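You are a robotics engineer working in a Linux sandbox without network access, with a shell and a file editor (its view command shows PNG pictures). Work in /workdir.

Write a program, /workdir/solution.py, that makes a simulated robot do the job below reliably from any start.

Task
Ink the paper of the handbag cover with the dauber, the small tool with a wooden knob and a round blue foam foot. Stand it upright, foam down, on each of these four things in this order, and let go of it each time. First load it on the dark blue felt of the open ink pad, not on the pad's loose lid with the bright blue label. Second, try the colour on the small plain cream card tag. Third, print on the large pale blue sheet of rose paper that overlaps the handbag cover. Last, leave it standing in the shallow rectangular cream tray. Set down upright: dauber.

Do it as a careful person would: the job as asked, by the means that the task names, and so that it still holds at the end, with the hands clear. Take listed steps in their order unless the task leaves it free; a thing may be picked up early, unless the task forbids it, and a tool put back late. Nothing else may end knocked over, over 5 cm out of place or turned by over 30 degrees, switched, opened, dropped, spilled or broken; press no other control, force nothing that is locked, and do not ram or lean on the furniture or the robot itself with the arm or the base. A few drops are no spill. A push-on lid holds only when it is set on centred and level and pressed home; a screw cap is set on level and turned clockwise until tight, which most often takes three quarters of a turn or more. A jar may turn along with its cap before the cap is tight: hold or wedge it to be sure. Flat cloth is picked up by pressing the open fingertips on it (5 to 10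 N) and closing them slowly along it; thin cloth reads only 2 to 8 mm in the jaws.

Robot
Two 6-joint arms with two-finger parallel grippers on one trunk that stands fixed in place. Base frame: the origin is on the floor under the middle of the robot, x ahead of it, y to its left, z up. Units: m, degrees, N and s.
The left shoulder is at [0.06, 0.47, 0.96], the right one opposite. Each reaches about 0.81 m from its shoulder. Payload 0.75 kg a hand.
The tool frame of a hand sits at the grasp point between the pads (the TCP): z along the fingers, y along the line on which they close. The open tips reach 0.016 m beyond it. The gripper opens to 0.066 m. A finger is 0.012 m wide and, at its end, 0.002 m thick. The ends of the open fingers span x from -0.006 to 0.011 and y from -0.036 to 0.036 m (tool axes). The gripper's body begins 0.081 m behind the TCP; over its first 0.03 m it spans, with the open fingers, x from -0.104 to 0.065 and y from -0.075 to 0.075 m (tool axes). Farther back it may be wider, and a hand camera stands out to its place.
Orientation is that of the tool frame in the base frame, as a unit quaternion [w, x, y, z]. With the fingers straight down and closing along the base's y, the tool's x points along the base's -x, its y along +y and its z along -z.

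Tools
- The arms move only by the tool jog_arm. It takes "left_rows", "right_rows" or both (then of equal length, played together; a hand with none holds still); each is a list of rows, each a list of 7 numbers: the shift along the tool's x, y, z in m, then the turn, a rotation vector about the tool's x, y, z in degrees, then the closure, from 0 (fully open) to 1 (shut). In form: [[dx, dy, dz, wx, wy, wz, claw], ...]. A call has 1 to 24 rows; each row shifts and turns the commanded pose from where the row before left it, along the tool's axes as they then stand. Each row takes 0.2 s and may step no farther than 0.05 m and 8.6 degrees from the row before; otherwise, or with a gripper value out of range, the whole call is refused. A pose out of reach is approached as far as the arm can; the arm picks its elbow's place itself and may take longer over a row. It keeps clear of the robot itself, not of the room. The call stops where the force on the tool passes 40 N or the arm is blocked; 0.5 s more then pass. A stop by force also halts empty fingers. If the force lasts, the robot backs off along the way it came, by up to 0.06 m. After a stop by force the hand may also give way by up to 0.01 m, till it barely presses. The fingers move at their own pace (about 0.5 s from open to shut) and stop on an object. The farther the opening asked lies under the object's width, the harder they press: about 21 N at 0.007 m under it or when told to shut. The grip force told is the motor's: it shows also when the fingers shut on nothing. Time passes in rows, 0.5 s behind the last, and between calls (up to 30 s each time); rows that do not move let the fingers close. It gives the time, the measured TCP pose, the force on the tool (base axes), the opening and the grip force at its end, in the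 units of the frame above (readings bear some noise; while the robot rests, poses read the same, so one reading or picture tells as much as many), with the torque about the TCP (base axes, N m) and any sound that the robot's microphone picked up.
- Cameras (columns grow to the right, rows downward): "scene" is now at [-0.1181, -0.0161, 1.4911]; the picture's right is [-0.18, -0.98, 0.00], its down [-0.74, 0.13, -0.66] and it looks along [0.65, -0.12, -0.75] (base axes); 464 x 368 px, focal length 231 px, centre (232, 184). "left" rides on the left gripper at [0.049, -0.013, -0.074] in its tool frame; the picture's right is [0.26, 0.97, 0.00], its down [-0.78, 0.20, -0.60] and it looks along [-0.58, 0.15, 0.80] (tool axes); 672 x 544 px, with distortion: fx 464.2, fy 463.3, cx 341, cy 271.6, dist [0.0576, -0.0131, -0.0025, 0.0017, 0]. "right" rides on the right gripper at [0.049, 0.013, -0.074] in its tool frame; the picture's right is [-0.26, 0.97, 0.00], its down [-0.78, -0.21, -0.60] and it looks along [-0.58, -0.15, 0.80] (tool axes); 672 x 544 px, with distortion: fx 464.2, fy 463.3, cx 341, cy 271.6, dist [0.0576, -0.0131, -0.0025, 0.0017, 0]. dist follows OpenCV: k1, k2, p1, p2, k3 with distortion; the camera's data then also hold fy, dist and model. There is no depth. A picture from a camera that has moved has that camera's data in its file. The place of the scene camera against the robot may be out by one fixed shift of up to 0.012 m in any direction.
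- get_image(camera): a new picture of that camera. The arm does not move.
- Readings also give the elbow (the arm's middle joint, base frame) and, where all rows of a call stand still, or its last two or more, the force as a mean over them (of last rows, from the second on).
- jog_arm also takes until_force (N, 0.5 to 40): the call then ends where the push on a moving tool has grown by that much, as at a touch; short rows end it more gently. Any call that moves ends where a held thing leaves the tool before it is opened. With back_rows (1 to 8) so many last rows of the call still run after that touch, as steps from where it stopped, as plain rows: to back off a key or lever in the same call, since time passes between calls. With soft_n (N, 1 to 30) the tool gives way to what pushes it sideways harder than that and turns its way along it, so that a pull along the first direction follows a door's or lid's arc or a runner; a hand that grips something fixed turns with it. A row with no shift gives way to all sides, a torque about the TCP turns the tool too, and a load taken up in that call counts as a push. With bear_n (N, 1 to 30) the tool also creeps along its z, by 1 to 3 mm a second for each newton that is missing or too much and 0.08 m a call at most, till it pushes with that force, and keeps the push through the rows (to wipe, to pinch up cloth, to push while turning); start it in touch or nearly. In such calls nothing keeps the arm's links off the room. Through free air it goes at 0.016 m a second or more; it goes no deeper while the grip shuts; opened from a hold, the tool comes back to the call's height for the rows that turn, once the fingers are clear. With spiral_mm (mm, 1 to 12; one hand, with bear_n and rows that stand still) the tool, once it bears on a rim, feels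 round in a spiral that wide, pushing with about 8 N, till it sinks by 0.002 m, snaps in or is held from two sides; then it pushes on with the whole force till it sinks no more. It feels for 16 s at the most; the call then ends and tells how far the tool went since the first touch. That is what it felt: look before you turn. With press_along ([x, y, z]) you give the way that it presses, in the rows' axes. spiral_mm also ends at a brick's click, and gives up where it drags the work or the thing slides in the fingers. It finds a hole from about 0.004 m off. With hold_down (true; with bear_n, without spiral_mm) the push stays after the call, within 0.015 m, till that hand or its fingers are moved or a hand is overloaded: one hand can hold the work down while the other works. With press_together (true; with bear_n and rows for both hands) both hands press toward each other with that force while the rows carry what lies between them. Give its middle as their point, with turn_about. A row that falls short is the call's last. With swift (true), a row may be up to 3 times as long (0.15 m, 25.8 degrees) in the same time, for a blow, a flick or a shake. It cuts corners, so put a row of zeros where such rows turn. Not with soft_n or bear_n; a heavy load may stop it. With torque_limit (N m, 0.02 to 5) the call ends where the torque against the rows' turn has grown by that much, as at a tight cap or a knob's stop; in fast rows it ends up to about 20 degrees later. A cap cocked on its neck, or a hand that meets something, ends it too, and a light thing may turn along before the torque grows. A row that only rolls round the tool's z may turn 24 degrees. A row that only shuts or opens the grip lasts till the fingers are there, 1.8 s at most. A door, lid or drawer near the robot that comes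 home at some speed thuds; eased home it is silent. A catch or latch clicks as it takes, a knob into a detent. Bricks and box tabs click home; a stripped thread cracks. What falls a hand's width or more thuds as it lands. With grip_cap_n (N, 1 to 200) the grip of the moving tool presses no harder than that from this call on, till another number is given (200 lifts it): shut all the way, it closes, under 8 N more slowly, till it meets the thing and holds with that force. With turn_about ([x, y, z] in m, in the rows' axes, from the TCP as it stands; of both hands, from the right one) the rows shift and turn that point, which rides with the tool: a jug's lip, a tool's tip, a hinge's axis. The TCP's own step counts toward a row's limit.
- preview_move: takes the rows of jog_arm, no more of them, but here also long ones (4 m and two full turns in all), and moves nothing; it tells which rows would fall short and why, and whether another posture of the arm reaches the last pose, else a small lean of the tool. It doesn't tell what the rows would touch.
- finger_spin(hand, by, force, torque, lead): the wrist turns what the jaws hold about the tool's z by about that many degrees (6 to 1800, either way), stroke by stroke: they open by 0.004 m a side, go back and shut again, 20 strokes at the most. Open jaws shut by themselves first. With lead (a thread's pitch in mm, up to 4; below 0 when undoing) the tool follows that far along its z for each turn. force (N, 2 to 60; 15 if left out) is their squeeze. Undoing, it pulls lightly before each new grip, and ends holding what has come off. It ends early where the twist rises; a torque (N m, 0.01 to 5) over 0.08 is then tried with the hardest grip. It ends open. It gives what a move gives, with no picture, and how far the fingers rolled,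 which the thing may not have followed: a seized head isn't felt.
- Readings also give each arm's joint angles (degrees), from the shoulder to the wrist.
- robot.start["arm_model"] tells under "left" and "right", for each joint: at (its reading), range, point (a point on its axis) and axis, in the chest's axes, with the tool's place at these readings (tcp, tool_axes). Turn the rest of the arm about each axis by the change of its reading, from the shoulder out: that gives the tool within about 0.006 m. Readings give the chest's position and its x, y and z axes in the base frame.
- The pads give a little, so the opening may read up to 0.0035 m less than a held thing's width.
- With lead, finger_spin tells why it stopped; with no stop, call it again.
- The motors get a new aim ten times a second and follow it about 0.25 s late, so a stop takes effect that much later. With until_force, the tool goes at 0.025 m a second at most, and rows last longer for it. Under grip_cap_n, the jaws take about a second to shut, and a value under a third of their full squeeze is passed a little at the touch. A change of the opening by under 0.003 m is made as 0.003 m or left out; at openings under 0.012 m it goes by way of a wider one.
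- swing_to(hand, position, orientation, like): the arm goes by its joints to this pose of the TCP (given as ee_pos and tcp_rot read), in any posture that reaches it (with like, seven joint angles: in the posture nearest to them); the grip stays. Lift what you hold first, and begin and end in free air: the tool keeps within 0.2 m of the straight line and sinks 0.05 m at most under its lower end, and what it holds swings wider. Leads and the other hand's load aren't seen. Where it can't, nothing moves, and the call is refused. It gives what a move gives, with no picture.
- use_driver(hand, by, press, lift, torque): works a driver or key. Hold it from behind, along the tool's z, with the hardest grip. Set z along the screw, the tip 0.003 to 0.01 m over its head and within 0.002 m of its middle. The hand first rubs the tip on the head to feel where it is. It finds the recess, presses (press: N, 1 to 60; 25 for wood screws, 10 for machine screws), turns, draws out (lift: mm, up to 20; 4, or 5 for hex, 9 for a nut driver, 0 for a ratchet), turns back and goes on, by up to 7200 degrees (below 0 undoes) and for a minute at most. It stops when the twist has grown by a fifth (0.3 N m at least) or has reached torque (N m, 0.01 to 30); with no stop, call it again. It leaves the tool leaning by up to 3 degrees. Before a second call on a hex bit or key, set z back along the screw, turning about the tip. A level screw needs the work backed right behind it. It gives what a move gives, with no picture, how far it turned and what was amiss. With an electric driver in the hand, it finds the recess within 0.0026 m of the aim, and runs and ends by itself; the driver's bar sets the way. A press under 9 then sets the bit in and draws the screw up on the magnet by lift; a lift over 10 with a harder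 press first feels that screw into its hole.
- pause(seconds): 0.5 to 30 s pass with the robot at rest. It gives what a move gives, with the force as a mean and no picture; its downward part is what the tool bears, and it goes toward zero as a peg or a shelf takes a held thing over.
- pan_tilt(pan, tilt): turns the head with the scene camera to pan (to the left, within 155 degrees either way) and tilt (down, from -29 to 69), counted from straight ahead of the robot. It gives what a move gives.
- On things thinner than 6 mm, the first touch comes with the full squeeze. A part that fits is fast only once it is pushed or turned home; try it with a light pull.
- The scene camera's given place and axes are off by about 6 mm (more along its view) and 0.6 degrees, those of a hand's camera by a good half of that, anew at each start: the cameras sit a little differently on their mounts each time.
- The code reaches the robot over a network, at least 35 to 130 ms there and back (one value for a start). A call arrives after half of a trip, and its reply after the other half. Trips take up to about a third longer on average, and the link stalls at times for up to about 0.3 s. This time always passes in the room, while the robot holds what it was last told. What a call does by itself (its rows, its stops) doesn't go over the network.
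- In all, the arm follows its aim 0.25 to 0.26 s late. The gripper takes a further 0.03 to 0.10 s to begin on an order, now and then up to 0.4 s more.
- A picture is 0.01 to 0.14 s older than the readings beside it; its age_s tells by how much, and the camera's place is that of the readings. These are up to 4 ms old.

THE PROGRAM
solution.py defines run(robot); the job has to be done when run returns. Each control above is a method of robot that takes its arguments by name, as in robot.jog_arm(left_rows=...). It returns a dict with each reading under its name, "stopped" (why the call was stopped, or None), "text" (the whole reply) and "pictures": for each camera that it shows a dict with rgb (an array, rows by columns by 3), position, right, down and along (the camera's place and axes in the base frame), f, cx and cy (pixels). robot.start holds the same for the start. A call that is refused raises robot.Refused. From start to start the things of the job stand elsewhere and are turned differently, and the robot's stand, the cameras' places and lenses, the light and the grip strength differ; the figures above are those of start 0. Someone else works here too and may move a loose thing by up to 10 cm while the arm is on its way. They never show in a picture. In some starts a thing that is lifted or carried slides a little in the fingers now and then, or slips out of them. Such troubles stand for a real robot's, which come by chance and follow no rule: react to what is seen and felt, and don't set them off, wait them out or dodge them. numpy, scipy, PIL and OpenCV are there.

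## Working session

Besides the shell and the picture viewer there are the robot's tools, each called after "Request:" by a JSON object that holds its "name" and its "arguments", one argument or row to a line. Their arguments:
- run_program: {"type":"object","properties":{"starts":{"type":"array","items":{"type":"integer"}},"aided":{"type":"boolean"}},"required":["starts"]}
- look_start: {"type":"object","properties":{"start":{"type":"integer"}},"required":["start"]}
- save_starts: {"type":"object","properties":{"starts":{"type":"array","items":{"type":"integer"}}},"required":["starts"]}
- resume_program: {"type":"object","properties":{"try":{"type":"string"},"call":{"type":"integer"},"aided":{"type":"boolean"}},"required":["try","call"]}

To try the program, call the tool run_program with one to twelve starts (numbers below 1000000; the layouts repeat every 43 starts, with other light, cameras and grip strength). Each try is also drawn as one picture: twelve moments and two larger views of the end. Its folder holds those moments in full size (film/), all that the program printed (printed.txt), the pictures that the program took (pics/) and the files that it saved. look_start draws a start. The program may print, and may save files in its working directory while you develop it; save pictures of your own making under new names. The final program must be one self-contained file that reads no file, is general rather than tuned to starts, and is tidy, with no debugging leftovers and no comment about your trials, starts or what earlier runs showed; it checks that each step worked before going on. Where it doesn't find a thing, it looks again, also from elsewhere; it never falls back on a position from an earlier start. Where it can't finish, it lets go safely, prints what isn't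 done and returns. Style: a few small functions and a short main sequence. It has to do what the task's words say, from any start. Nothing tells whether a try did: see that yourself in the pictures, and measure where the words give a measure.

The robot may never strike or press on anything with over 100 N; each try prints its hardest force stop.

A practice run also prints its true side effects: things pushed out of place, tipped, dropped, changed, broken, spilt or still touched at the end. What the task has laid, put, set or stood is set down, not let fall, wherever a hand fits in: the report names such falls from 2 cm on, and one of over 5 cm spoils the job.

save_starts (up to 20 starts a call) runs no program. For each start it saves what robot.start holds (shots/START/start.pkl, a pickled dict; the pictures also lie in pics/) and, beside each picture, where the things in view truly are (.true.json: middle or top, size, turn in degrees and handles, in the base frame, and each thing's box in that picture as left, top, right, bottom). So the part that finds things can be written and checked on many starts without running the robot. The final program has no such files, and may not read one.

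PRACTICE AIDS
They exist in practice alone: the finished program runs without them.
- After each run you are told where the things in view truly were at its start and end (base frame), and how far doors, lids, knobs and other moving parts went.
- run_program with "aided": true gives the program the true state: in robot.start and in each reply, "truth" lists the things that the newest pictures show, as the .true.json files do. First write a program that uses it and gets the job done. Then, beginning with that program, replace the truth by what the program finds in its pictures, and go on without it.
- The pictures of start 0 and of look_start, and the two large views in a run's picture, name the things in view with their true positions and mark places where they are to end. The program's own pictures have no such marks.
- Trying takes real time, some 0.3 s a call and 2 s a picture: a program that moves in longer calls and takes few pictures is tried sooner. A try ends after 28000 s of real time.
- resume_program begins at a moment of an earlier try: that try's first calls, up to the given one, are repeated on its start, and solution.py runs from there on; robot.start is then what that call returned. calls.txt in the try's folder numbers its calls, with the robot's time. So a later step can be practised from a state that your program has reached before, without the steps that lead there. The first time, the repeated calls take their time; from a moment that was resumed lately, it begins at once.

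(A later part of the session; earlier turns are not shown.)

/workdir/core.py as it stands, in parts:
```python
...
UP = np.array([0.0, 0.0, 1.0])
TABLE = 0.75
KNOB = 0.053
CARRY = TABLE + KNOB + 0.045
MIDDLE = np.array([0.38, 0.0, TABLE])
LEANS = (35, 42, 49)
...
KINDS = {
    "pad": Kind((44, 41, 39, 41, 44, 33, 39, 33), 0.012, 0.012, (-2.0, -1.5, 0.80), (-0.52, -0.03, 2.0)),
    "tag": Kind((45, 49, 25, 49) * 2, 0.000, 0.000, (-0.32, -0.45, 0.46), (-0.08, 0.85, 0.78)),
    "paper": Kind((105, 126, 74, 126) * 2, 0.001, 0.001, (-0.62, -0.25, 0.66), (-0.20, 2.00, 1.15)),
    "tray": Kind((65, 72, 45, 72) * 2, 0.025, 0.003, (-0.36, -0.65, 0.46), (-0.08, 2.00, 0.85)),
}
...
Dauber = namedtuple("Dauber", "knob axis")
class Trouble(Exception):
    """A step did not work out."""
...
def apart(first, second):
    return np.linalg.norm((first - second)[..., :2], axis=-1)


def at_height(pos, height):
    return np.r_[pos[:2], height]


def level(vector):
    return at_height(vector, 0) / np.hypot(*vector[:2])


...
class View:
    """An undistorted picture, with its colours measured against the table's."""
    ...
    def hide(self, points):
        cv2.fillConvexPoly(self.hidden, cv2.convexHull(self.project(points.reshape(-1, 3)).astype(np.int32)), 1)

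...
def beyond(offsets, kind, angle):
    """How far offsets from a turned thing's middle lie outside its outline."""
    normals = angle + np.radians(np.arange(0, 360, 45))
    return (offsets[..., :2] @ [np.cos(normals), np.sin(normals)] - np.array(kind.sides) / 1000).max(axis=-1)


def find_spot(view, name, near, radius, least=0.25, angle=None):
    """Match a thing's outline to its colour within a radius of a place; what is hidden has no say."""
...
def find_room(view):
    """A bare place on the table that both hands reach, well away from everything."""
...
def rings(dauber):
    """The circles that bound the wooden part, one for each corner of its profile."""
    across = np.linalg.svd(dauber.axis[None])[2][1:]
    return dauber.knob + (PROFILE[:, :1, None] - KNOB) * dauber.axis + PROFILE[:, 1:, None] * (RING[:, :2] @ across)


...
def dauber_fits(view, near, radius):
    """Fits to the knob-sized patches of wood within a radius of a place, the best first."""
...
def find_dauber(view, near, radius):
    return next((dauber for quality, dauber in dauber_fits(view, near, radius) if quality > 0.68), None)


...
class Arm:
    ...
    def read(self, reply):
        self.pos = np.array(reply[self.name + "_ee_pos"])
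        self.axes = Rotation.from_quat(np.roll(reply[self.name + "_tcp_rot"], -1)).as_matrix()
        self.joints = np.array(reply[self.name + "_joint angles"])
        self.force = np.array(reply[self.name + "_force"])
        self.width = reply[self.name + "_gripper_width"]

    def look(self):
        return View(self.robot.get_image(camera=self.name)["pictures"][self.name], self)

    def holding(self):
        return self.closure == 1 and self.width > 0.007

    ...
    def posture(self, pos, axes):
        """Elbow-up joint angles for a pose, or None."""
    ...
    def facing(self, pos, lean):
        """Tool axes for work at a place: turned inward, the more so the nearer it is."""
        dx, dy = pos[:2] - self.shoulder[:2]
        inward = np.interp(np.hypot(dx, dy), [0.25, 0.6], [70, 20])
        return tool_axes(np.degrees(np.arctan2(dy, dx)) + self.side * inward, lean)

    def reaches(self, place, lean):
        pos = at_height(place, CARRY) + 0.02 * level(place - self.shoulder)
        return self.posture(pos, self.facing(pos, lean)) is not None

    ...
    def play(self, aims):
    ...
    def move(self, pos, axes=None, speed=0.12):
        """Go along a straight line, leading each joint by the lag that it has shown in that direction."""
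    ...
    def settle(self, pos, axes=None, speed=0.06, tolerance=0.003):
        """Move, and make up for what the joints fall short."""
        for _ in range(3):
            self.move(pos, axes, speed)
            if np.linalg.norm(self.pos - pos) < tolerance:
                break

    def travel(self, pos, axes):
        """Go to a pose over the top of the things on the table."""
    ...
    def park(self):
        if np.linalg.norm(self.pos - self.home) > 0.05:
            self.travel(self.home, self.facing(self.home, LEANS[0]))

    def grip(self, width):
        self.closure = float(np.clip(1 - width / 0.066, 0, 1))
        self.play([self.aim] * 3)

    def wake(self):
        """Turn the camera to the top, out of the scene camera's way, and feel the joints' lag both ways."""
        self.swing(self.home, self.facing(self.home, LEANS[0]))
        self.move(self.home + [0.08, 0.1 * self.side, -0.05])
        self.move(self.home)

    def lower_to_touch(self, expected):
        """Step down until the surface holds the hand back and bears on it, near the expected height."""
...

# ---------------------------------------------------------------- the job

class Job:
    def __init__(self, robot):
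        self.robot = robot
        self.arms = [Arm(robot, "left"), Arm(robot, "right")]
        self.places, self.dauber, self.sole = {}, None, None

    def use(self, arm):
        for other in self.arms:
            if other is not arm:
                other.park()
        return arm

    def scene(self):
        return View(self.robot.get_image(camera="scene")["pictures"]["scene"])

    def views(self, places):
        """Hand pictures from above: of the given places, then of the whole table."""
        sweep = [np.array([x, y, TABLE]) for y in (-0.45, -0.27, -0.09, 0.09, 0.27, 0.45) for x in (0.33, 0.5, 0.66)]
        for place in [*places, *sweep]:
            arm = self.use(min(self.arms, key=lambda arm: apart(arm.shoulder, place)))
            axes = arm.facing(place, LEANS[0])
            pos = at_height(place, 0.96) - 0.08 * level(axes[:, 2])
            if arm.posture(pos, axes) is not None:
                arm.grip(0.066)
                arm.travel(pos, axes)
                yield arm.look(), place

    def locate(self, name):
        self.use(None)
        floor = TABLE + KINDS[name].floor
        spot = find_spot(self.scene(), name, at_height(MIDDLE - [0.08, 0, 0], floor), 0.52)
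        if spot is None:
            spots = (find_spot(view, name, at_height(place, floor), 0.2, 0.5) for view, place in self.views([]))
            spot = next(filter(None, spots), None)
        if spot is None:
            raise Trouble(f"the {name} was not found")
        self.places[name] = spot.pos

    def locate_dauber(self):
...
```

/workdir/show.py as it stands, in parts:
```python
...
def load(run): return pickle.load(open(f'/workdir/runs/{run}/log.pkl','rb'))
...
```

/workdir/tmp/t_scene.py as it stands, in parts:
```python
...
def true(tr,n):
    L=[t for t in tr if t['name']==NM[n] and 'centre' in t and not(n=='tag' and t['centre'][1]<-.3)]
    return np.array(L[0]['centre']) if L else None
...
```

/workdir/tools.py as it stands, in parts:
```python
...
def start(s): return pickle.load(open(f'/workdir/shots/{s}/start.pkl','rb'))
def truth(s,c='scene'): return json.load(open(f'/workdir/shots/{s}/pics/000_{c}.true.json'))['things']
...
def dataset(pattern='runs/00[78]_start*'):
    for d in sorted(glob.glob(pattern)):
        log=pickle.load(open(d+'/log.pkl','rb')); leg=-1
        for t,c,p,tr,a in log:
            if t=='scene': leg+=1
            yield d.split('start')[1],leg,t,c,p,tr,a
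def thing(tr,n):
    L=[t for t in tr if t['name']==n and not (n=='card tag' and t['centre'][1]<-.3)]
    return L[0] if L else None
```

View /workdir/start0/pics/000_scene.png

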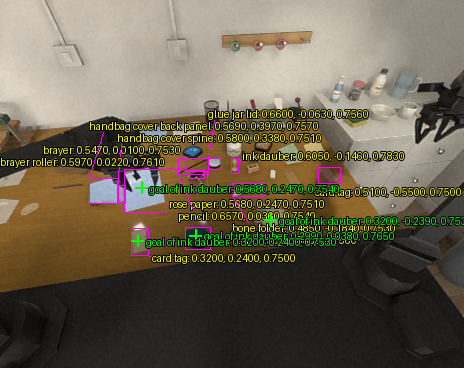

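```bash
cd /workdir && cat tmp/replay_s.py tmp/replay_d.py tmp/t_scene.py; cat runs/010_start8/out.txt | cut -c1-170 | head -120
```

```text
import sys,glob,time; sys.path.insert(0,'/workdir'); sys.path.insert(0,'/workdir/tmp')
import numpy as np, core as C, show
from tools import thing,grid
from t_scene import true
R={};ims=[]
for d in sorted(glob.glob('/workdir/runs/'+sys.argv[1])):
    run=d.split('/')[-1]; prev=None;k=0
    for i,e in enumerate(show.load(run)):
        for n,ar,r in e[4]:
            if n!='find_spot' or not e[2] or e[0]=='scene': continue
            name=ar[0]; v=show.view(e); ar=list(ar)
            if not e[3][3] and ar[2]>.1: continue
            if not e[3][3]:
                D=[x for x in e[4] if x[0]=='dauber_fits'][0][2][0][1]; v.hide(C.rings(C.Dauber(*D))); kind='check'; foot=ar[1]
            else:
                k=0 if ar[2]>.1 else k+1; kind=['behind','over','near'][min(k,2)]; foot=e[3][0]
                if k and prev: ar[1]=prev.pos; ar[4]=prev.angle
            s=C.find_spot(v,*ar); prev=s
            T=true(e[2],name); D=thing(e[2],'ink dauber')
            if T is None or D is None: continue
            err=np.hypot(*((s.pos-foot)-(T-D['centre']))[:2])*1000 if s else 99
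            R.setdefault((name,kind),[]).append('%2.0f/%.2f'%(err,s.share if s else 0))
            if err>11:
                e=list(e); e[4]=[(n,ar,s)]; ims.append(show.draw(e,f'{run} {i} {kind} {err:.0f}'))
for name in C.KINDS:
    for kind in('behind','over','near','check'): print(name,kind.ljust(6),' '.join(R.get((name,kind),[])))
if ims: grid(ims[:16],4,'/workdir/tmp/a.png')
import sys,glob,time; sys.path.insert(0,'/workdir')
import numpy as np, core as C, show
from tools import thing,grid
rows=[];ims=[]
for d in sorted(glob.glob('/workdir/runs/'+sys.argv[1])):
    run=d.split('/')[-1]
    for i,e in enumerate(show.load(run)):
        for n,ar,r in e[4]:
            if n!='dauber_fits' or not e[2]: continue
            t=thing(e[2],'ink dauber'); v=show.view(e); t0=time.time()
            F=C.dauber_fits(v,*ar); dt=time.time()-t0
            T=np.array(t['centre'])+[0,0,.02] if t and t['tilt']<10 else np.zeros(3)
            good=[f for f in F if C.apart(f[1].knob,T)<.03]; bad=[f[0] for f in F if C.apart(f[1].knob,T)>=.03]
            q=good[0][0] if good else 0
            if e[0]=='scene':
                if q<=max(bad+[0]): print('scene rank',run,i,q,max(bad))
                continue
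            rows.append((q if T.any() and C.apart(T,ar[0])<ar[1] else np.nan,max(bad+[0]),dt))
            if rows[-1][0]<.8 or rows[-1][1]>.5:
                print(run,i,np.round(rows[-1],2)); e=list(e); e[4]=[(n,ar,[(f[0],tuple(f[1])) for f in (good if rows[-1][1]<=.5 else [f for f in F if f[0]==max(bad)])])]; ims.append(show.draw(e,f'{run} {i}'))
print(np.round(np.nanpercentile(rows,[0,5,50,95,100],axis=0),2))
if ims: grid(ims[:16],4,'/workdir/tmp/a.png')
import sys,time; sys.path.insert(0,'/workdir')
from tools import *
import vision as V
NM={'pad':'ink pad','tag':'card tag','paper':'rose paper','tray':'scrap tray'}
def true(tr,n):
    L=[t for t in tr if t['name']==NM[n] and 'centre' in t and not(n=='tag' and t['centre'][1]<-.3)]
    return np.array(L[0]['centre']) if L else None
if __name__=='__main__':
    items=[(f'd{d[0]}',d[4],d[5]) for d in dataset() if d[2]=='scene' and d[1]==0]+[(s,start(s)['pictures']['scene'],truth(s)) for s in range(10,30)]
    for s,p,tr in items:
        t=time.time(); v=V.View(p); row=f'{s:>4}'
        for n in NM:
            pos,ang,sc,seen=V.find_spot(v,n,np.array([.3,0,.75]),.52,debug=True)
            T=true(tr,n); e=(pos-T)[:2]*1000 if T is not None else [np.nan]*2
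            p2,_,sc2,seen2=V.find_spot(v,n,np.array([.3,0,.75]),.52,debug=True,avoid=pos)
            row+=f' | {n} {np.hypot(*e):3.0f} {sc:.2f} {sc/seen:.2f} ({sc2:.2f} {sc2/(seen2+1e-3):.2f})'
        print(row, round(time.time()-t,1))
   2.4    left swing (360 520 1000) at (360 520 992) err  F [11.7  7.1  1.1] w 0.0659 
   4.2    left move (440 420 950) at (434 421 946) err (-6 1 -4) F [-12.6   0.   -0.1] w 0.0659 [-0.3 -0.2  0.   0.   0.   0.9]
   6.0    left move (360 520 1000) at (362 520 992) err (2 0 -8) F [ 0.8 -0.8 -9. ] w 0.0659 [-0.3 -0.2  0.   0.3  1.7  0.8]
   8.5    right swing (360 -520 1000) at (359 -522 992) err  F [10.6 -9.8  1.4] w 0.0659 
  10.3    right move (440 -420 950) at (435 -422 946) err (-5 -2 -4) F [-11.9   0.7   0.2] w 0.0659 [-0.2 -0.1  0.   0.   0.   0.6]
  12.1    right move (360 -520 1000) at (363 -518 991) err (3 2 -9) F [ 3.5  0.8 -9. ] w 0.0659 [-0.2 -0.1  0.   0.6  1.8  0.5]
  12.1 >> scene 
  12.1 PIC 0 scene true dauber ('(595 -269 783)', 0)
  12.1    find_spot  pad (300 0 762) 0.520 -> [(354 -27 762) 0.419 0.483]
  12.1    find_spot  tag (300 0 750) 0.520 -> [(380 130 750) 2.932 0.677]
  12.1    find_spot  paper (300 0 751) 0.520 -> [(586 103 751) 0.209 0.843]
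  12.1    find_spot  tray (300 0 753) 0.520 -> [(260 -210 753) 1.676 0.924]
  12.1 >> try_step  pad
  12.1 >> locate_dauber 
  12.1 >> scene 
  12.1 PIC 1 scene true dauber ('(595 -269 783)', 0)
  12.1    dauber_fits  (300 0 803) 0.520 -> [0.880 [(602 -266 806) (-44 4 999)]] [0.860 [(603 -267 816) (71 -57 996)]]
  15.4    right grip 0.066 at (362 -519 993) err  F [ 5.1 -2.8 -3.7] w 0.0659 
  17.4    right move (544 -322 960) at (542 -323 957) err (-2 -2 -3) F [-12.5  -2.8  -0.7] w 0.0659 [-0.6 -0.1  0.   0.6  1.8  0.9]
  17.4 PIC 2 right true dauber ('(595 -269 783)', 0)
  17.4    dauber_fits  (602 -266 803) 0.200 -> [0.938 [(591 -274 810) (28 53 998)]] [0.482 [(584 -374 802) (-104 -90 991)]]
  17.4 >> plan  pad
  17.4 >> pick  right 35
  19.2    right grip 0.050 at (543 -322 957) err  F [-11.1  -2.7   1.1] w 0.0499 
  20.4    right move (547 -318 900) at (545 -316 899) err (-2 3 -2) F [ 1.8 -0.7  6. ] w 0.0499 [-0.6 -0.  -0.1  0.6  1.8  0.9]
  20.4 PIC 3 right true dauber ('(595 -269 783)', 0)
  20.4    dauber_fits  (591 -274 810) 0.150 -> [0.935 [(591 -270 808) (26 54 998)]] [0.922 [(592 -269 805) (-5 12 1000)]]
  22.0    right move (573 -288 845) at (573 -284 845) err (-0 4 -0) F [-12.8  -3.7   4.1] w 0.0499 [-0.2  0.5 -0.1  0.6  1.8 -0.1]
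  22.0 PIC 4 right true dauber ('(595 -269 783)', 0)
  22.0    dauber_fits  (591 -270 808) 0.150 -> [0.981 [(593 -267 806) (13 36 999)]] [0.034 [(550 -241 810) (79 -6 997)]]
  23.7    right move (593 -267 806) at (588 -268 803) err (-5 -0 -3) F [-12.7  -4.2   7. ] w 0.0499 [-0.1  0.3 -0.1  0.6  1.8  0.5]
  24.4    right move (593 -267 806) at (593 -266 805) err (0 1 -1) F [-14.2  -4.6   5.2] w 0.0499 [-0.1  0.3 -0.1  0.6  1.8  0.1]
  25.8    right grip 0 at (593 -265 806) err  F [-11.5  -2.7   6. ] w 0.0224 
  27.2    right move (593 -265 848) at (590 -267 838) err (-3 -2 -10) F [13.3  2.6 -8.7] w 0.0224 [-0.1  0.3 -0.1  0.6  2.5  0.7]
  28.0    right move (593 -265 848) at (591 -265 844) err (-2 -0 -4) F [ 1.5 -0.8 -8.9] w 0.0224 [-0.1  0.3 -0.1  0.6  2.7  1.1]
  28.0 >> carry  right 35 pad
  31.2    right move (350 -77 848) at (354 -76 852) err (4 1 4) F [-0.6  0.7 -9.8] w 0.0224 [-0.3  0.3 -0.1  0.6  2.7  1.1]
  31.2 PIC 5 right true dauber ('(359 -77 830)', 1)
  31.2    find_spot  pad (354 -27 762) 0.140 -> [(340 -38 762) 1.885 0.378]
  31.2 >> line_up  right 35 pad [(340 -38 762) 1.885 0.378]
  32.9    right move (339 -36 848) at (340 -33 851) err (0 3 3) F [ -9.6 -10.    2.4] w 0.0224 [-0.   0.1 -0.1  0.6  2.7  1. ]
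  32.9 PIC 6 right true dauber ('(344 -34 828)', 1)
  32.9    find_spot  pad (340 -38 762) 0.015 -1 1.885 -> [(340 -34 762) 1.990 0.036]
  33.8    right move (339 -31 840) at (340 -30 840) err (1 1 0) F [-7.7 -9.8  4.7] w 0.0224 [-0.   0.3 -0.1  0.6  2.7  0.6]
  33.8 PIC 7 right true dauber ('(345 -31 817)', 1)
  33.8    find_spot  pad (340 -34 762) 0.015 -1 1.990 -> [(338 -32 762) 2.094 0.063]
  33.8 >> set_down  right 35 (338 -32 762)
  35.0    right move (337 -29 839) at (338 -29 839) err (1 -0 -0) F [1.6 0.3 5.6] w 0.0224 [-0.2  0.3 -0.5  0.6  2.7  0.6]
  36.0    right move (338 -29 829) at (335 -32 826) err (-3 -2 -3) F [-1.8 -2.9  3.3] w 0.0224 [-0.2  0.4 -0.5  0.6  2.7  0.6]
  40.0    right lower_to_touch 0.814 at (335 -30 819) err  F [2.6 0.7 9.1] w 0.0224 
  41.3    right grip 0.050 at (334 -31 815) err  F [1.2 1.6 5.7] w 0.0496 
  43.3    right move (334 -94 905) at (336 -97 905) err (2 -3 -0) F [ 9.7 10.7 -6.3] w 0.0496 [-0.2  0.4 -0.5  0.2  2.6  0.6]
  43.3 >> stands_on  right pad
  43.3 PIC 8 right true dauber ('(339 -32 795)', 0)
  43.3    dauber_fits  (335 -30 819) 0.040 -> [0.917 [(336 -33 818) (-7 -3 1000)]]
  43.3    find_spot  pad (337 -33 765) 0.050 0.150 -> [(339 -36 765) 0.419 0.277]
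  43.3 RESULT pad True (-7 1 39) 0
  43.3 >> try_step  tag
  43.3 >> plan  tag
  43.3 >> pick  right 35
  44.8    right grip 0.050 at (336 -99 905) err  F [ 9.1 10.1 -5.6] w 0.0496 
  45.6    right move (336 -96 908) at (336 -96 909) err (-0 0 2) F [ 0.5  2.1 -9.8] w 0.0496 [-0.2  0.4 -0.5  0.2  2.6  0.6]
  45.6 PIC 9 right true dauber ('(339 -32 795)', 0)
  45.6    dauber_fits  (336 -33 818) 0.150 -> [0.886 [(337 -34 818) (-3 -2 1000)]]
  46.9    right move (337 -59 854) at (335 -61 856) err (-1 -1 1) F [-6.9 -9.4  3.1] w 0.0496 [-0.1 -0.1 -0.5  0.2  2.6  0.9]
  46.9 PIC 10 right true dauber ('(339 -32 795)', 0)
  46.9    dauber_fits  (337 -34 818) 0.150 -> [0.955 [(336 -31 819) (-3 -2 1000)]]
  48.5    right move (336 -31 819) at (336 -32 817) err (0 -1 -1) F [ -7.7 -10.    5.8] w 0.0496 [-0.1 -0.  -0.5  0.2  2.6  0.8]
  49.9    right grip 0 at (336 -31 818) err  F [-8.  -8.7  5. ] w 0.0227 
  51.0    right move (336 -31 848) at (338 -30 848) err (2 1 0) F [ 0.6 -0.2 -9.8] w 0.0227 [-0.1 -0.  -0.5  0.2  2.7  0.5]
  51.0 >> carry  right 35 tag
  52.6    right move (373 80 848) at (375 78 843) err (2 -2 -5) F [-11.1 -17.    1.8] w 0.0227 [-0.5  0.5 -0.5  0.2  2.7  0.3]
  52.6 PIC 11 right true dauber ('(379 78 821)', 1)
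  52.6    find_spot  tag (380 130 750) 0.140 -> [(367 126 750) 0.000 0.638]
  52.6 >> line_up  right 35 tag [(367 126 750) 0.000 0.638]
  54.3    right move (366 124 848) at (363 125 846) err (-3 1 -2) F [-12.6 -22.3   1.4] w 0.0227 [-0.3  0.6 -0.5  0.2  2.7  0.3]
  54.3 PIC 12 right true dauber ('(366 125 824)', 1)
  54.3    find_spot  tag (367 126 750) 0.015 -1 0.000 -> [(366 126 750) -0.105 -0.009]
  55.6    right move (365 124 828) at (365 121 826) err (-0 -3 -2) F [-5.9 -8.7  3.2] w 0.0227 [-0.3  0.4  0.2  0.2  2.7  0.3]
  55.6 PIC 13 right true dauber ('(369 121 802)', 1)
  55.6    find_spot  tag (366 126 750) 0.015 -1 -0.105 -> [(365 125 750) -0.052 -0.024]
  55.6 >> set_down  right 35 (365 125 750)
  56.5    right move (364 123 827) at (364 122 823) err (-1 -2 -3) F [-2.  -2.8  3.2] w 0.0227 [-0.3  0.4  0.2  0.2  2.7  0.3]
  57.3    right move (364 123 827) at (363 122 822) err (-1 -2 -5) F [15.9 24.5 -6.3] w 0.0227 [-0.3  0.4  0.2  0.2  2.7  0.3]
  58.1    right move (364 123 827) at (363 122 822) err (-2 -1 -5) F [ 7.7 13.5 -6.5] w 0.0227 [-0.3  0.4  0.2  0.2  2.7  0.3]
  59.1    right move (363 122 812) at (362 121 813) err (-1 -1 1) F [2.7 2.6 5.5] w 0.0227 [-0.3  0.   0.2  0.2  2.7  0.3]
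  65.0    right lower_to_touch 0.802 at (363 124 806) err  F [ -9.4 -16.7  12.6] w 0.0227 
  67.2    right grip 0.050 at (363 124 806) err  F [-1.6 -1.4 -0.9] w 0.0496 
  69.6    right move (355 61 896) at (356 60 893) err (1 -1 -3) F [ 9.1 16.9 -5.6] w 0.0496 [-0.3  0.   0.6  0.1  2.7  0.3]
  69.6 >> stands_on  right tag
  69.6 PIC 14 right true dauber ('(366 122 783)', 0)
  69.6    dauber_fits  (363 124 806) 0.040 -> [0.890 [(365 121 807) (-9 -14 1000)]]
  69.6    find_spot  tag (366 122 754) 0.050 0.150 -> [(367 123 754) 0.000 0.521]
  69.6 RESULT tag True (-1 -3 33) 0
  69.6 >> try_step  paper
  69.6 >> plan  paper
  73.6    right move (360 -520 1000) at (360 -516 998) err (0 4 -2) F [-8.6  6.  -3.4] w 0.0496 [-0.3 -0.1  0.6  1.   2.7  0.7]
  73.6 >> pick  left 35
  75.0    left grip 0.050 at (362 522 999) err  F [ 3.6  1.2 -1.9] w 0.0499 
  77.3    left move (363 184 920) at (360 185 918) err (-3 1 -2) F [-10.2   7.6   1.6] w 0.0499 [-0.2 -0.3  0.   0.3  1.7  1.2]
  78.3    left move (363 184 897) at (364 185 894) err (0 1 -3) F [ 3.  -1.7  5.4] w 0.0499 [-0.2  0.2 -0.   0.3  1.7  1.2]
  78.3 PIC 15 left true dauber ('(366 122 783)', 0)
  78.3    dauber_fits  (365 121 807) 0.150 -> [0.865 [(369 123 807) (47 52 998)]]
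  79.7    left move (367 149 844) at (369 148 846) err (2 -0 2) F [-9.7  8.3  3.7] w 0.0499 [-0.4  0.1 -0.   0.3  1.7  0.8]
  79.7 PIC 16 left true dauber ('(366 122 783)', 0)
  79.7    dauber_fits  (369 123 807) 0.150 -> [0.932 [(370 125 807) (48 38 998)]] [-0.054 [(282 131 790) (-100 98 990)]]
  81.3    left move (370 125 807) at (368 125 807) err (-2 -0 -0) F [-8.7  7.8  5. ] w 0.0499 [-0.3  0.  -0.   0.3  1.7  1. ]
  82.7    left grip 0 at (369 123 806) err  F [-9.1  7.3  3.6] w 0.0214 
  84.0    left move (369 123 848) at (370 123 844) err (1 -1 -4) F [-1.5  1.6 -9.3] w 0.0214 [-0.3  0.  -0.   0.3  2.3  0.8]
  84.0 >> carry  left 35 paper
  86.2    left move (557 144 848) at (557 146 844) err (-0 2 -4) F [-16.6   7.6   2.5] w 0.0214 [-0.3  0.3 -0.   0.2  2.3  0.8]
  86.2 PIC 17 left true dauber ('(555 143 825)', 4)
  86.2    find_spot  paper (586 103 751) 0.140 -> [(568 99 751) 0.209 0.418]
  86.2 >> line_up  left 35 paper [(568 99 751) 0.209 0.418]
  88.0    left move (570 102 848) at (569 102 848) err (-1 0 0) F [-18.5  10.7   1.8] w 0.0214 [-0.3  0.2 -0.   0.2  2.3  0.8]
  88.0 PIC 18 left true dauber ('(566 99 829)', 4)
  88.0    find_spot  paper (568 99 751) 0.015 -1 0.209 -> [(566 100 751) 0.209 0.267]
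  89.4    left move (567 103 829) at (566 103 825) err (-2 -0 -4) F [ 5.5 -2.5  4.5] w 0.0214 [-0.3  0.5 -0.3  0.2  2.3  0.8]
  89.4 PIC 19 left true dauber ('(563 100 806)', 4)
  89.4    find_spot  paper (566 100 751) 0.015 -1 0.209 -> [(567 101 751) 0.209 0.287]
```

```bash
cd /workdir && sed -i 's/^import vision as V$//' tmp/t_scene.py && python tmp/replay_s.py '010_*'
```

```text
pad behind  1/0.49  2/0.57  5/0.45 11/0.47  9/0.43  1/0.43  1/0.59  3/0.48
pad over    3/0.07  1/0.12  4/0.09  6/-0.02  9/0.06  1/0.08  1/0.11  2/0.09
pad near    3/0.07  3/0.14  3/0.04  9/0.02  0/0.09  1/0.10  3/0.11
pad check   4/0.43  3/0.43  5/0.43  4/0.44  3/0.43
tag behind  4/0.67  2/0.66  2/0.80 10/0.42  4/0.64
tag over    3/0.06  1/0.01  5/0.05  5/0.06  2/-0.01
tag near    2/0.12  2/0.05  6/0.03  4/0.08  2/-0.02
tag check   1/0.54  2/0.56  3/0.51  3/0.48  2/0.53
paper behind 13/0.44  1/0.42 13/0.45 15/0.37  1/0.42
paper over    9/0.30  4/0.25 20/0.19 11/0.25  4/0.27
paper near    9/0.29  3/0.28 28/0.27 10/0.26  3/0.29
paper check  11/0.61  8/0.61  9/0.60  9/0.63  5/0.60
tray behind  2/0.47  4/0.73  7/0.37
tray over    4/0.23  2/0.09  8/0.13
tray near    3/0.25  2/0.19  8/0.19
tray check   2/0.70  4/0.74 10/0.59
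```

View /workdir/tmp/a.png

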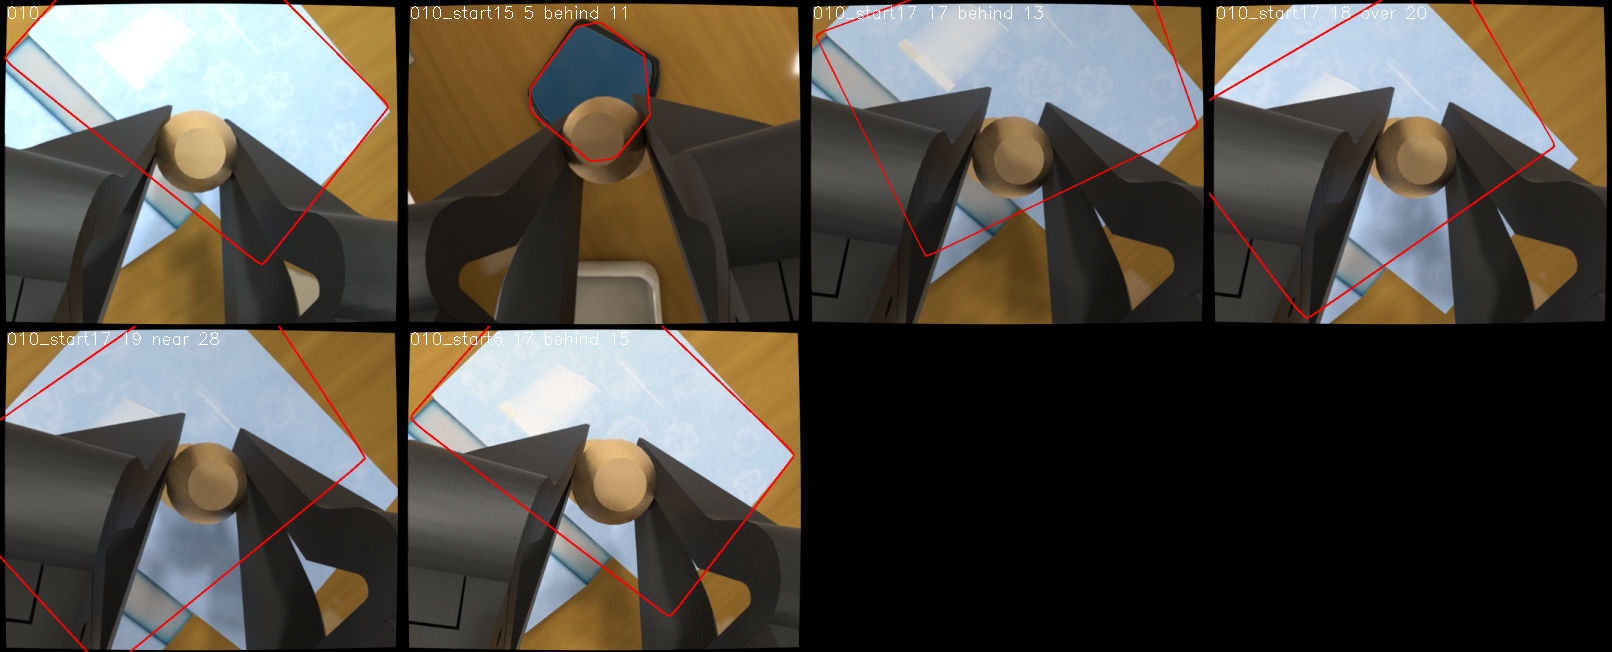

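```bash
cd /workdir && cp core.py tmp/core_v2.py && cat > tmp/t_sc2.py <<'E'
import sys,glob,time; sys.path.insert(0,'/workdir'); sys.path.insert(0,'/workdir/tmp')
import numpy as np, core as C, show
from tools import *
from t_scene import true
items=[(f'd{d[0]}',d[4],d[5]) for d in dataset() if d[2]=='scene' and d[1]==0]+[(s,start(s)['pictures']['scene'],truth(s)) for s in range(10,30)]
for d in sorted(glob.glob('/workdir/runs/01*')):
    L=show.load(d.split('/')[-1]); 
    if L and L[0][2]: items.append((d.split('/')[-1][9:],L[0][1],L[0][2]))
for s,p,tr in items:
    t=time.time(); v=C.View(p); row=f'{s:>5}'
    for n in C.KINDS:
        sp=C.find_spot(v,n,np.array([.3,0,.75+C.KINDS[n].floor]),.52)
        T=true(tr,n)
        row+=f' | {n} '+(f'{np.hypot(*(sp.pos-T)[:2])*1000 if T is not None else -1:3.0f} {sp.share:.2f}' if sp else '   none ')
    print(row, round(time.time()-t,1))
E
python tmp/t_sc2.py
```

```text
  d10 | pad   9 0.69 | tag   8 0.69 | paper  16 0.84 | tray  10 0.94 1.8
   d9 | pad  12 0.59 | tag   7 0.55 | paper  14 0.85 | tray  11 0.95 1.8
   d0 | pad   7 0.77 | tag  12 0.77 | paper  13 0.85 | tray   7 0.97 1.8
   d1 | pad  16 0.70 | tag  17 0.75 | paper  22 0.84 | tray   7 0.97 1.7
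  d12 | pad  11 0.72 | tag   9 0.70 | paper  16 0.85 | tray  13 0.79 1.7
   d2 | pad   8 0.66 | tag   9 0.76 | paper  14 0.85 | tray   5 0.93 1.8
   d3 | pad  14 0.65 | tag  14 0.73 | paper  19 0.84 | tray  -1 0.94 1.7
   d4 | pad   5 0.59 | tag   5 0.70 | paper   7 0.83 | tray  -1 0.90 1.8
   d5 | pad   6 0.73 | tag  13 0.82 | paper  21 0.85 | tray   2 0.94 1.6
   d7 | pad  11 0.69 | tag   9 0.79 | paper  17 0.85 | tray  11 0.95 1.6
   10 | pad   9 0.68 | tag   8 0.69 | paper  19 0.70 | tray  10 0.96 1.6
   11 | pad  15 0.69 | tag  22 0.76 | paper  23 0.77 | tray  16 0.96 1.6
   12 | pad  11 0.72 | tag   9 0.69 | paper  16 0.83 | tray  13 0.79 1.8
   13 | pad  21 0.36 | tag  15 0.74 | paper  17 0.76 | tray   5 0.98 1.8
   14 | pad   1 0.67 | tag   1 0.71 | paper   6 0.43 | tray  -1 0.96 1.8
   15 | pad  10 0.63 | tag   7 0.74 | paper  13 0.79 | tray   7 0.94 1.8
   16 | pad  13 0.68 | tag  21 0.73 | paper  22 0.55 | tray  11 0.99 1.8
   17 | pad  16 0.70 | tag  15 0.73 | paper  26 0.81 | tray  18 0.94 1.7
   18 | pad   8 0.58 | tag  10 0.74 | paper   9 0.48 | tray   2 0.93 1.6
   19 | pad   4 0.47 | tag   5 0.58 | paper 105 0.44 | tray   3 0.93 1.6
   20 | pad  15 0.57 | tag   9 0.73 | paper   8 0.63 | tray  11 0.93 1.6
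   21 | pad  11 0.67 | tag  12 0.80 | paper   9 0.81 | tray   9 0.95 1.6
   22 | pad  11 0.65 | tag  19 0.68 | paper  19 0.73 | tray   7 0.95 1.7
   23 | pad  12 0.77 | tag   4 0.73 | paper   7 0.62 | tray  14 0.96 1.7
   24 | pad  12 0.78 | tag  20 0.86 | paper  20 0.81 | tray  -1 0.98 1.5
   25 | pad  10 0.65 | tag   8 0.83 | paper  15 0.80 | tray   5 0.97 1.6
   26 | pad   3 0.66 | tag   8 0.80 | paper  19 0.41 | tray   6 0.95 1.6
   27 | pad  15 0.46 | tag   5 0.74 | paper   6 0.77 | tray   7 0.98 1.6
   28 | pad  13 0.53 | tag  10 0.76 | paper  19 0.84 | tray  18 0.96 1.6
   29 | pad   7 0.70 | tag   4 0.71 | paper  10 0.61 | tray   4 0.97 1.6
   11 | pad  15 0.69 | tag  22 0.76 | paper  26 0.84 | tray  16 0.96 1.6
   13 | pad  17 0.33 | tag  15 0.74 | paper  18 0.83 | tray   5 0.98 1.6
   14 | pad   1 0.67 | tag   1 0.70 | paper   4 0.83 | tray   2 0.96 1.6
   15 | pad  10 0.60 | tag   7 0.74 | paper  17 0.85 | tray  -1 0.94 1.5
   16 | pad  13 0.66 | tag  23 0.72 | paper  22 0.84 | tray  11 0.99 1.6
   17 | pad  16 0.71 | tag  19 0.74 | paper  26 0.85 | tray  -1 0.94 1.6
    6 | pad  13 0.73 | tag  19 0.74 | paper  27 0.85 | tray  10 0.95 1.8
    8 | pad   8 0.65 | tag  18 0.68 | paper  19 0.84 | tray  -1 0.92 1.8
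```

```bash
cd /workdir && python - <<'E'
import re
s=open('core.py').read()
a=s.index('# ---------------------------------------------------------------- the job')
s=s[:a]+'''# ---------------------------------------------------------------- the job

class Job:
    def __init__(self, robot):
        self.robot = robot
        self.arms = [Arm(robot, "left"), Arm(robot, "right")]
        self.spots, self.dauber, self.sole = {}, None, None

    def use(self, arm):
        for other in self.arms:
            if other is not arm:
                other.park()
        return arm

    def scene(self):
        return View(self.robot.get_image(camera="scene")["pictures"]["scene"])

    def views(self, places):
        """Hand pictures from above: of the given places, then of the whole table."""
        sweep = [np.array([x, y, TABLE]) for y in (-0.45, -0.27, -0.09, 0.09, 0.27, 0.45) for x in (0.33, 0.5, 0.66)]
        for place in [*places, *sweep]:
            arm = self.use(min(self.arms, key=lambda arm: apart(arm.shoulder, place)))
            axes = arm.facing(place, LEANS[0])
            pos = at_height(place, 0.96) - 0.08 * level(axes[:, 2])
            if arm.posture(pos, axes) is not None:
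                arm.grip(0.066)
                arm.travel(pos, axes)
                yield arm.look(), place

    def locate(self, name):
        self.use(None)
        floor = TABLE + KINDS[name].floor
        spot = find_spot(self.scene(), name, at_height(MIDDLE - [0.08, 0, 0], floor), 0.52)
        if spot is None:
            spots = (find_spot(view, name, at_height(place, floor), 0.2, 0.5) for view, place in self.views([]))
            spot = next(filter(None, spots), None)
        if spot is None:
            raise Trouble(f"the {name} was not found")
        self.spots[name] = spot

    def locate_dauber(self):
        self.use(None)
        fits = dauber_fits(self.scene(), at_height(MIDDLE - [0.08, 0, 0], TABLE + KNOB), 0.52)
        for view, place in self.views([dauber.knob for _, dauber in fits[:4]]):
            self.dauber = find_dauber(view, at_height(place, TABLE + KNOB), 0.2)
            if self.dauber:
                return
        raise Trouble("the dauber was not found")

    def plan(self, name):
        """The hand, its lean and where it takes the dauber: to the thing, or to the table for the other hand."""
        for direct, place in ((True, self.spots[name].pos), (False, MIDDLE)):
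            for lean in LEANS:
                for arm in sorted(self.arms, key=lambda arm: apart(arm.shoulder, place) + apart(arm.pos, self.dauber.knob) / 2):
                    if arm.reaches(self.dauber.knob, lean) and arm.reaches(place, lean):
                        return self.use(arm), lean, direct
        raise Trouble("the dauber is out of reach")

    def pick(self, arm, lean):
        """Close in on the knob, looking again at each stop, then grip and lift."""
        arm.grip(0.05)
        for rise in (0.06, 0):
            for _ in range(3):
                last, axes = self.dauber.knob, arm.facing(self.dauber.knob, lean)
                arm.travel(last - 0.045 * axes[:, 2] + rise * UP, axes)
                self.dauber = find_dauber(arm.look(), last, 0.15)
                if self.dauber is None:
                    raise Trouble("the dauber is not where it was")
                if apart(self.dauber.knob, last) < 0.012 + rise / 4:
                    break
        arm.settle(self.dauber.knob, axes)
        self.sole = (self.dauber.knob - arm.pos) @ arm.axes * [1, 0, 1] - KNOB * self.dauber.axis @ arm.axes
        self.dauber = None
        arm.grip(0)
        if not 0.014 < arm.width < 0.028:
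            raise Trouble("the knob is not in the fingers")
        arm.settle(at_height(arm.pos, CARRY), axes, tolerance=0.006)

    def carry(self, arm, lean, name):
        """Bring the dauber up to a thing until the hand camera shows it just ahead."""
        shortfalls = [0.05, 0.12, -0.02]
        for _ in range(6):
            last = self.spots[name]
            axes = arm.facing(last.pos, lean)
            pos = at_height(last.pos, CARRY) - shortfalls[0] * level(axes[:, 2])
            arm.move(np.maximum(pos, [0.23, -1, 0]), axes)
            spot = find_spot(arm.look(), name, last.pos, 0.14, angle=last.angle if name == "paper" else None)
            if spot and apart(spot.pos, last.pos) < 0.045 and shortfalls[0] == 0.05:
                return spot
            if spot:
                self.spots[name], shortfalls = spot, [0.05, 0.12, -0.02]
            else:
                shortfalls = np.roll(shortfalls, -1)
        del self.spots[name]
        raise Trouble(f"the {name} is not where it was")

    def line_up(self, arm, lean, name, spot):
        """Centre the foam just over a thing, by what shows of it round the fingers."""
        axes = arm.facing(spot.pos, lean)
        for height in (CARRY, spot.pos[2] + KNOB + 0.025):
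            arm.settle(at_height(spot.pos - axes @ self.sole, height), axes, tolerance=0.005)
            spot = find_spot(arm.look(), name, spot.pos, 0.015, -1, spot.angle)
            if spot is None:
                raise Trouble(f"the {name} is not under the dauber")
        return spot.pos

    def set_down(self, arm, lean, place):
        """Lower the foam onto a place until it bears, let go and draw back."""
        axes = arm.facing(place, lean)
        stand = place - axes @ self.sole
        arm.settle(stand + 0.025 * UP, axes, tolerance=0.0025)
        arm.lower_to_touch(stand[2])
        self.dauber = Dauber(arm.pos, UP)
        arm.grip(0.05)
        arm.move(arm.pos - 0.045 * axes[:, 2] + 0.06 * UP, axes, 0.08)

    def rest(self, arm, lean):
        """Stand the dauber on bare table, where either hand can take it."""
        place = find_room(self.scene())
        arm.move(at_height(place, CARRY), arm.facing(place, lean))
        self.set_down(arm, lean, place)

    def stands_on(self, arm, name):
        view = arm.look()
        self.dauber = find_dauber(view, self.dauber.knob, 0.04)
        if self.dauber is None:
            return False
        sole = self.dauber.knob - KNOB * self.dauber.axis
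        view.hide(rings(self.dauber))
        spot = find_spot(view, name, sole, 0.05, 0.15)
        if spot is None:
            return False
        self.spots[name] = spot._replace(pos=at_height(spot.pos, TABLE + KINDS[name].floor))
        return beyond(sole - spot.pos, KINDS[name], spot.angle) < -0.014 and apart(sole, spot.pos) < 0.03

    def try_step(self, name):
        """Move the dauber once; tells whether it now stands on the thing."""
        if name not in self.spots:
            self.locate(name)
        if self.dauber is None:
            self.locate_dauber()
        arm, self.lean, direct = self.plan(name)
        lean = self.lean
        self.pick(arm, lean)
        if not direct:
            self.rest(arm, lean)
            return False
        spot = self.carry(arm, lean, name)
        self.set_down(arm, lean, self.line_up(arm, lean, name, spot))
        return self.stands_on(arm, name)

    def recover(self):
        for arm in self.arms:
            arm.play([arm.aim])
            if arm.holding():
                arm.move(at_height(arm.pos, CARRY))
                self.rest(arm, self.lean)
            else:
                self.dauber = None
                arm.grip(0.05)
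                arm.move(at_height(arm.pos, max(arm.pos[2], 0.92)))


def run(robot):
    job = Job(robot)
    for arm in job.arms:
        arm.wake()
    view = job.scene()
    todo = ["pad", "tag", "paper", "tray"]
    for name in todo:
        spot = find_spot(view, name, at_height(MIDDLE - [0.08, 0, 0], TABLE + KINDS[name].floor), 0.52)
        if spot:
            job.spots[name] = spot
    troubles = 0
    for _ in range(12):
        try:
            if job.try_step(todo[0]):
                todo.pop(0)
        except (Trouble, robot.Refused) as trouble:
            print(f"On the way to the {todo[0]}: {trouble}")
            troubles += 1
            if "not found" in str(trouble) or troubles > 2:
                break
            job.recover()
        if not todo:
            break
    job.use(None)
    print(f"Not done: {', '.join(todo)}" if todo else "Done")
'''
open('core.py','w').write(s)
E
cat core.py devwrap.py > solution.py; python -c "import solution"
```

```text
(no output)
```

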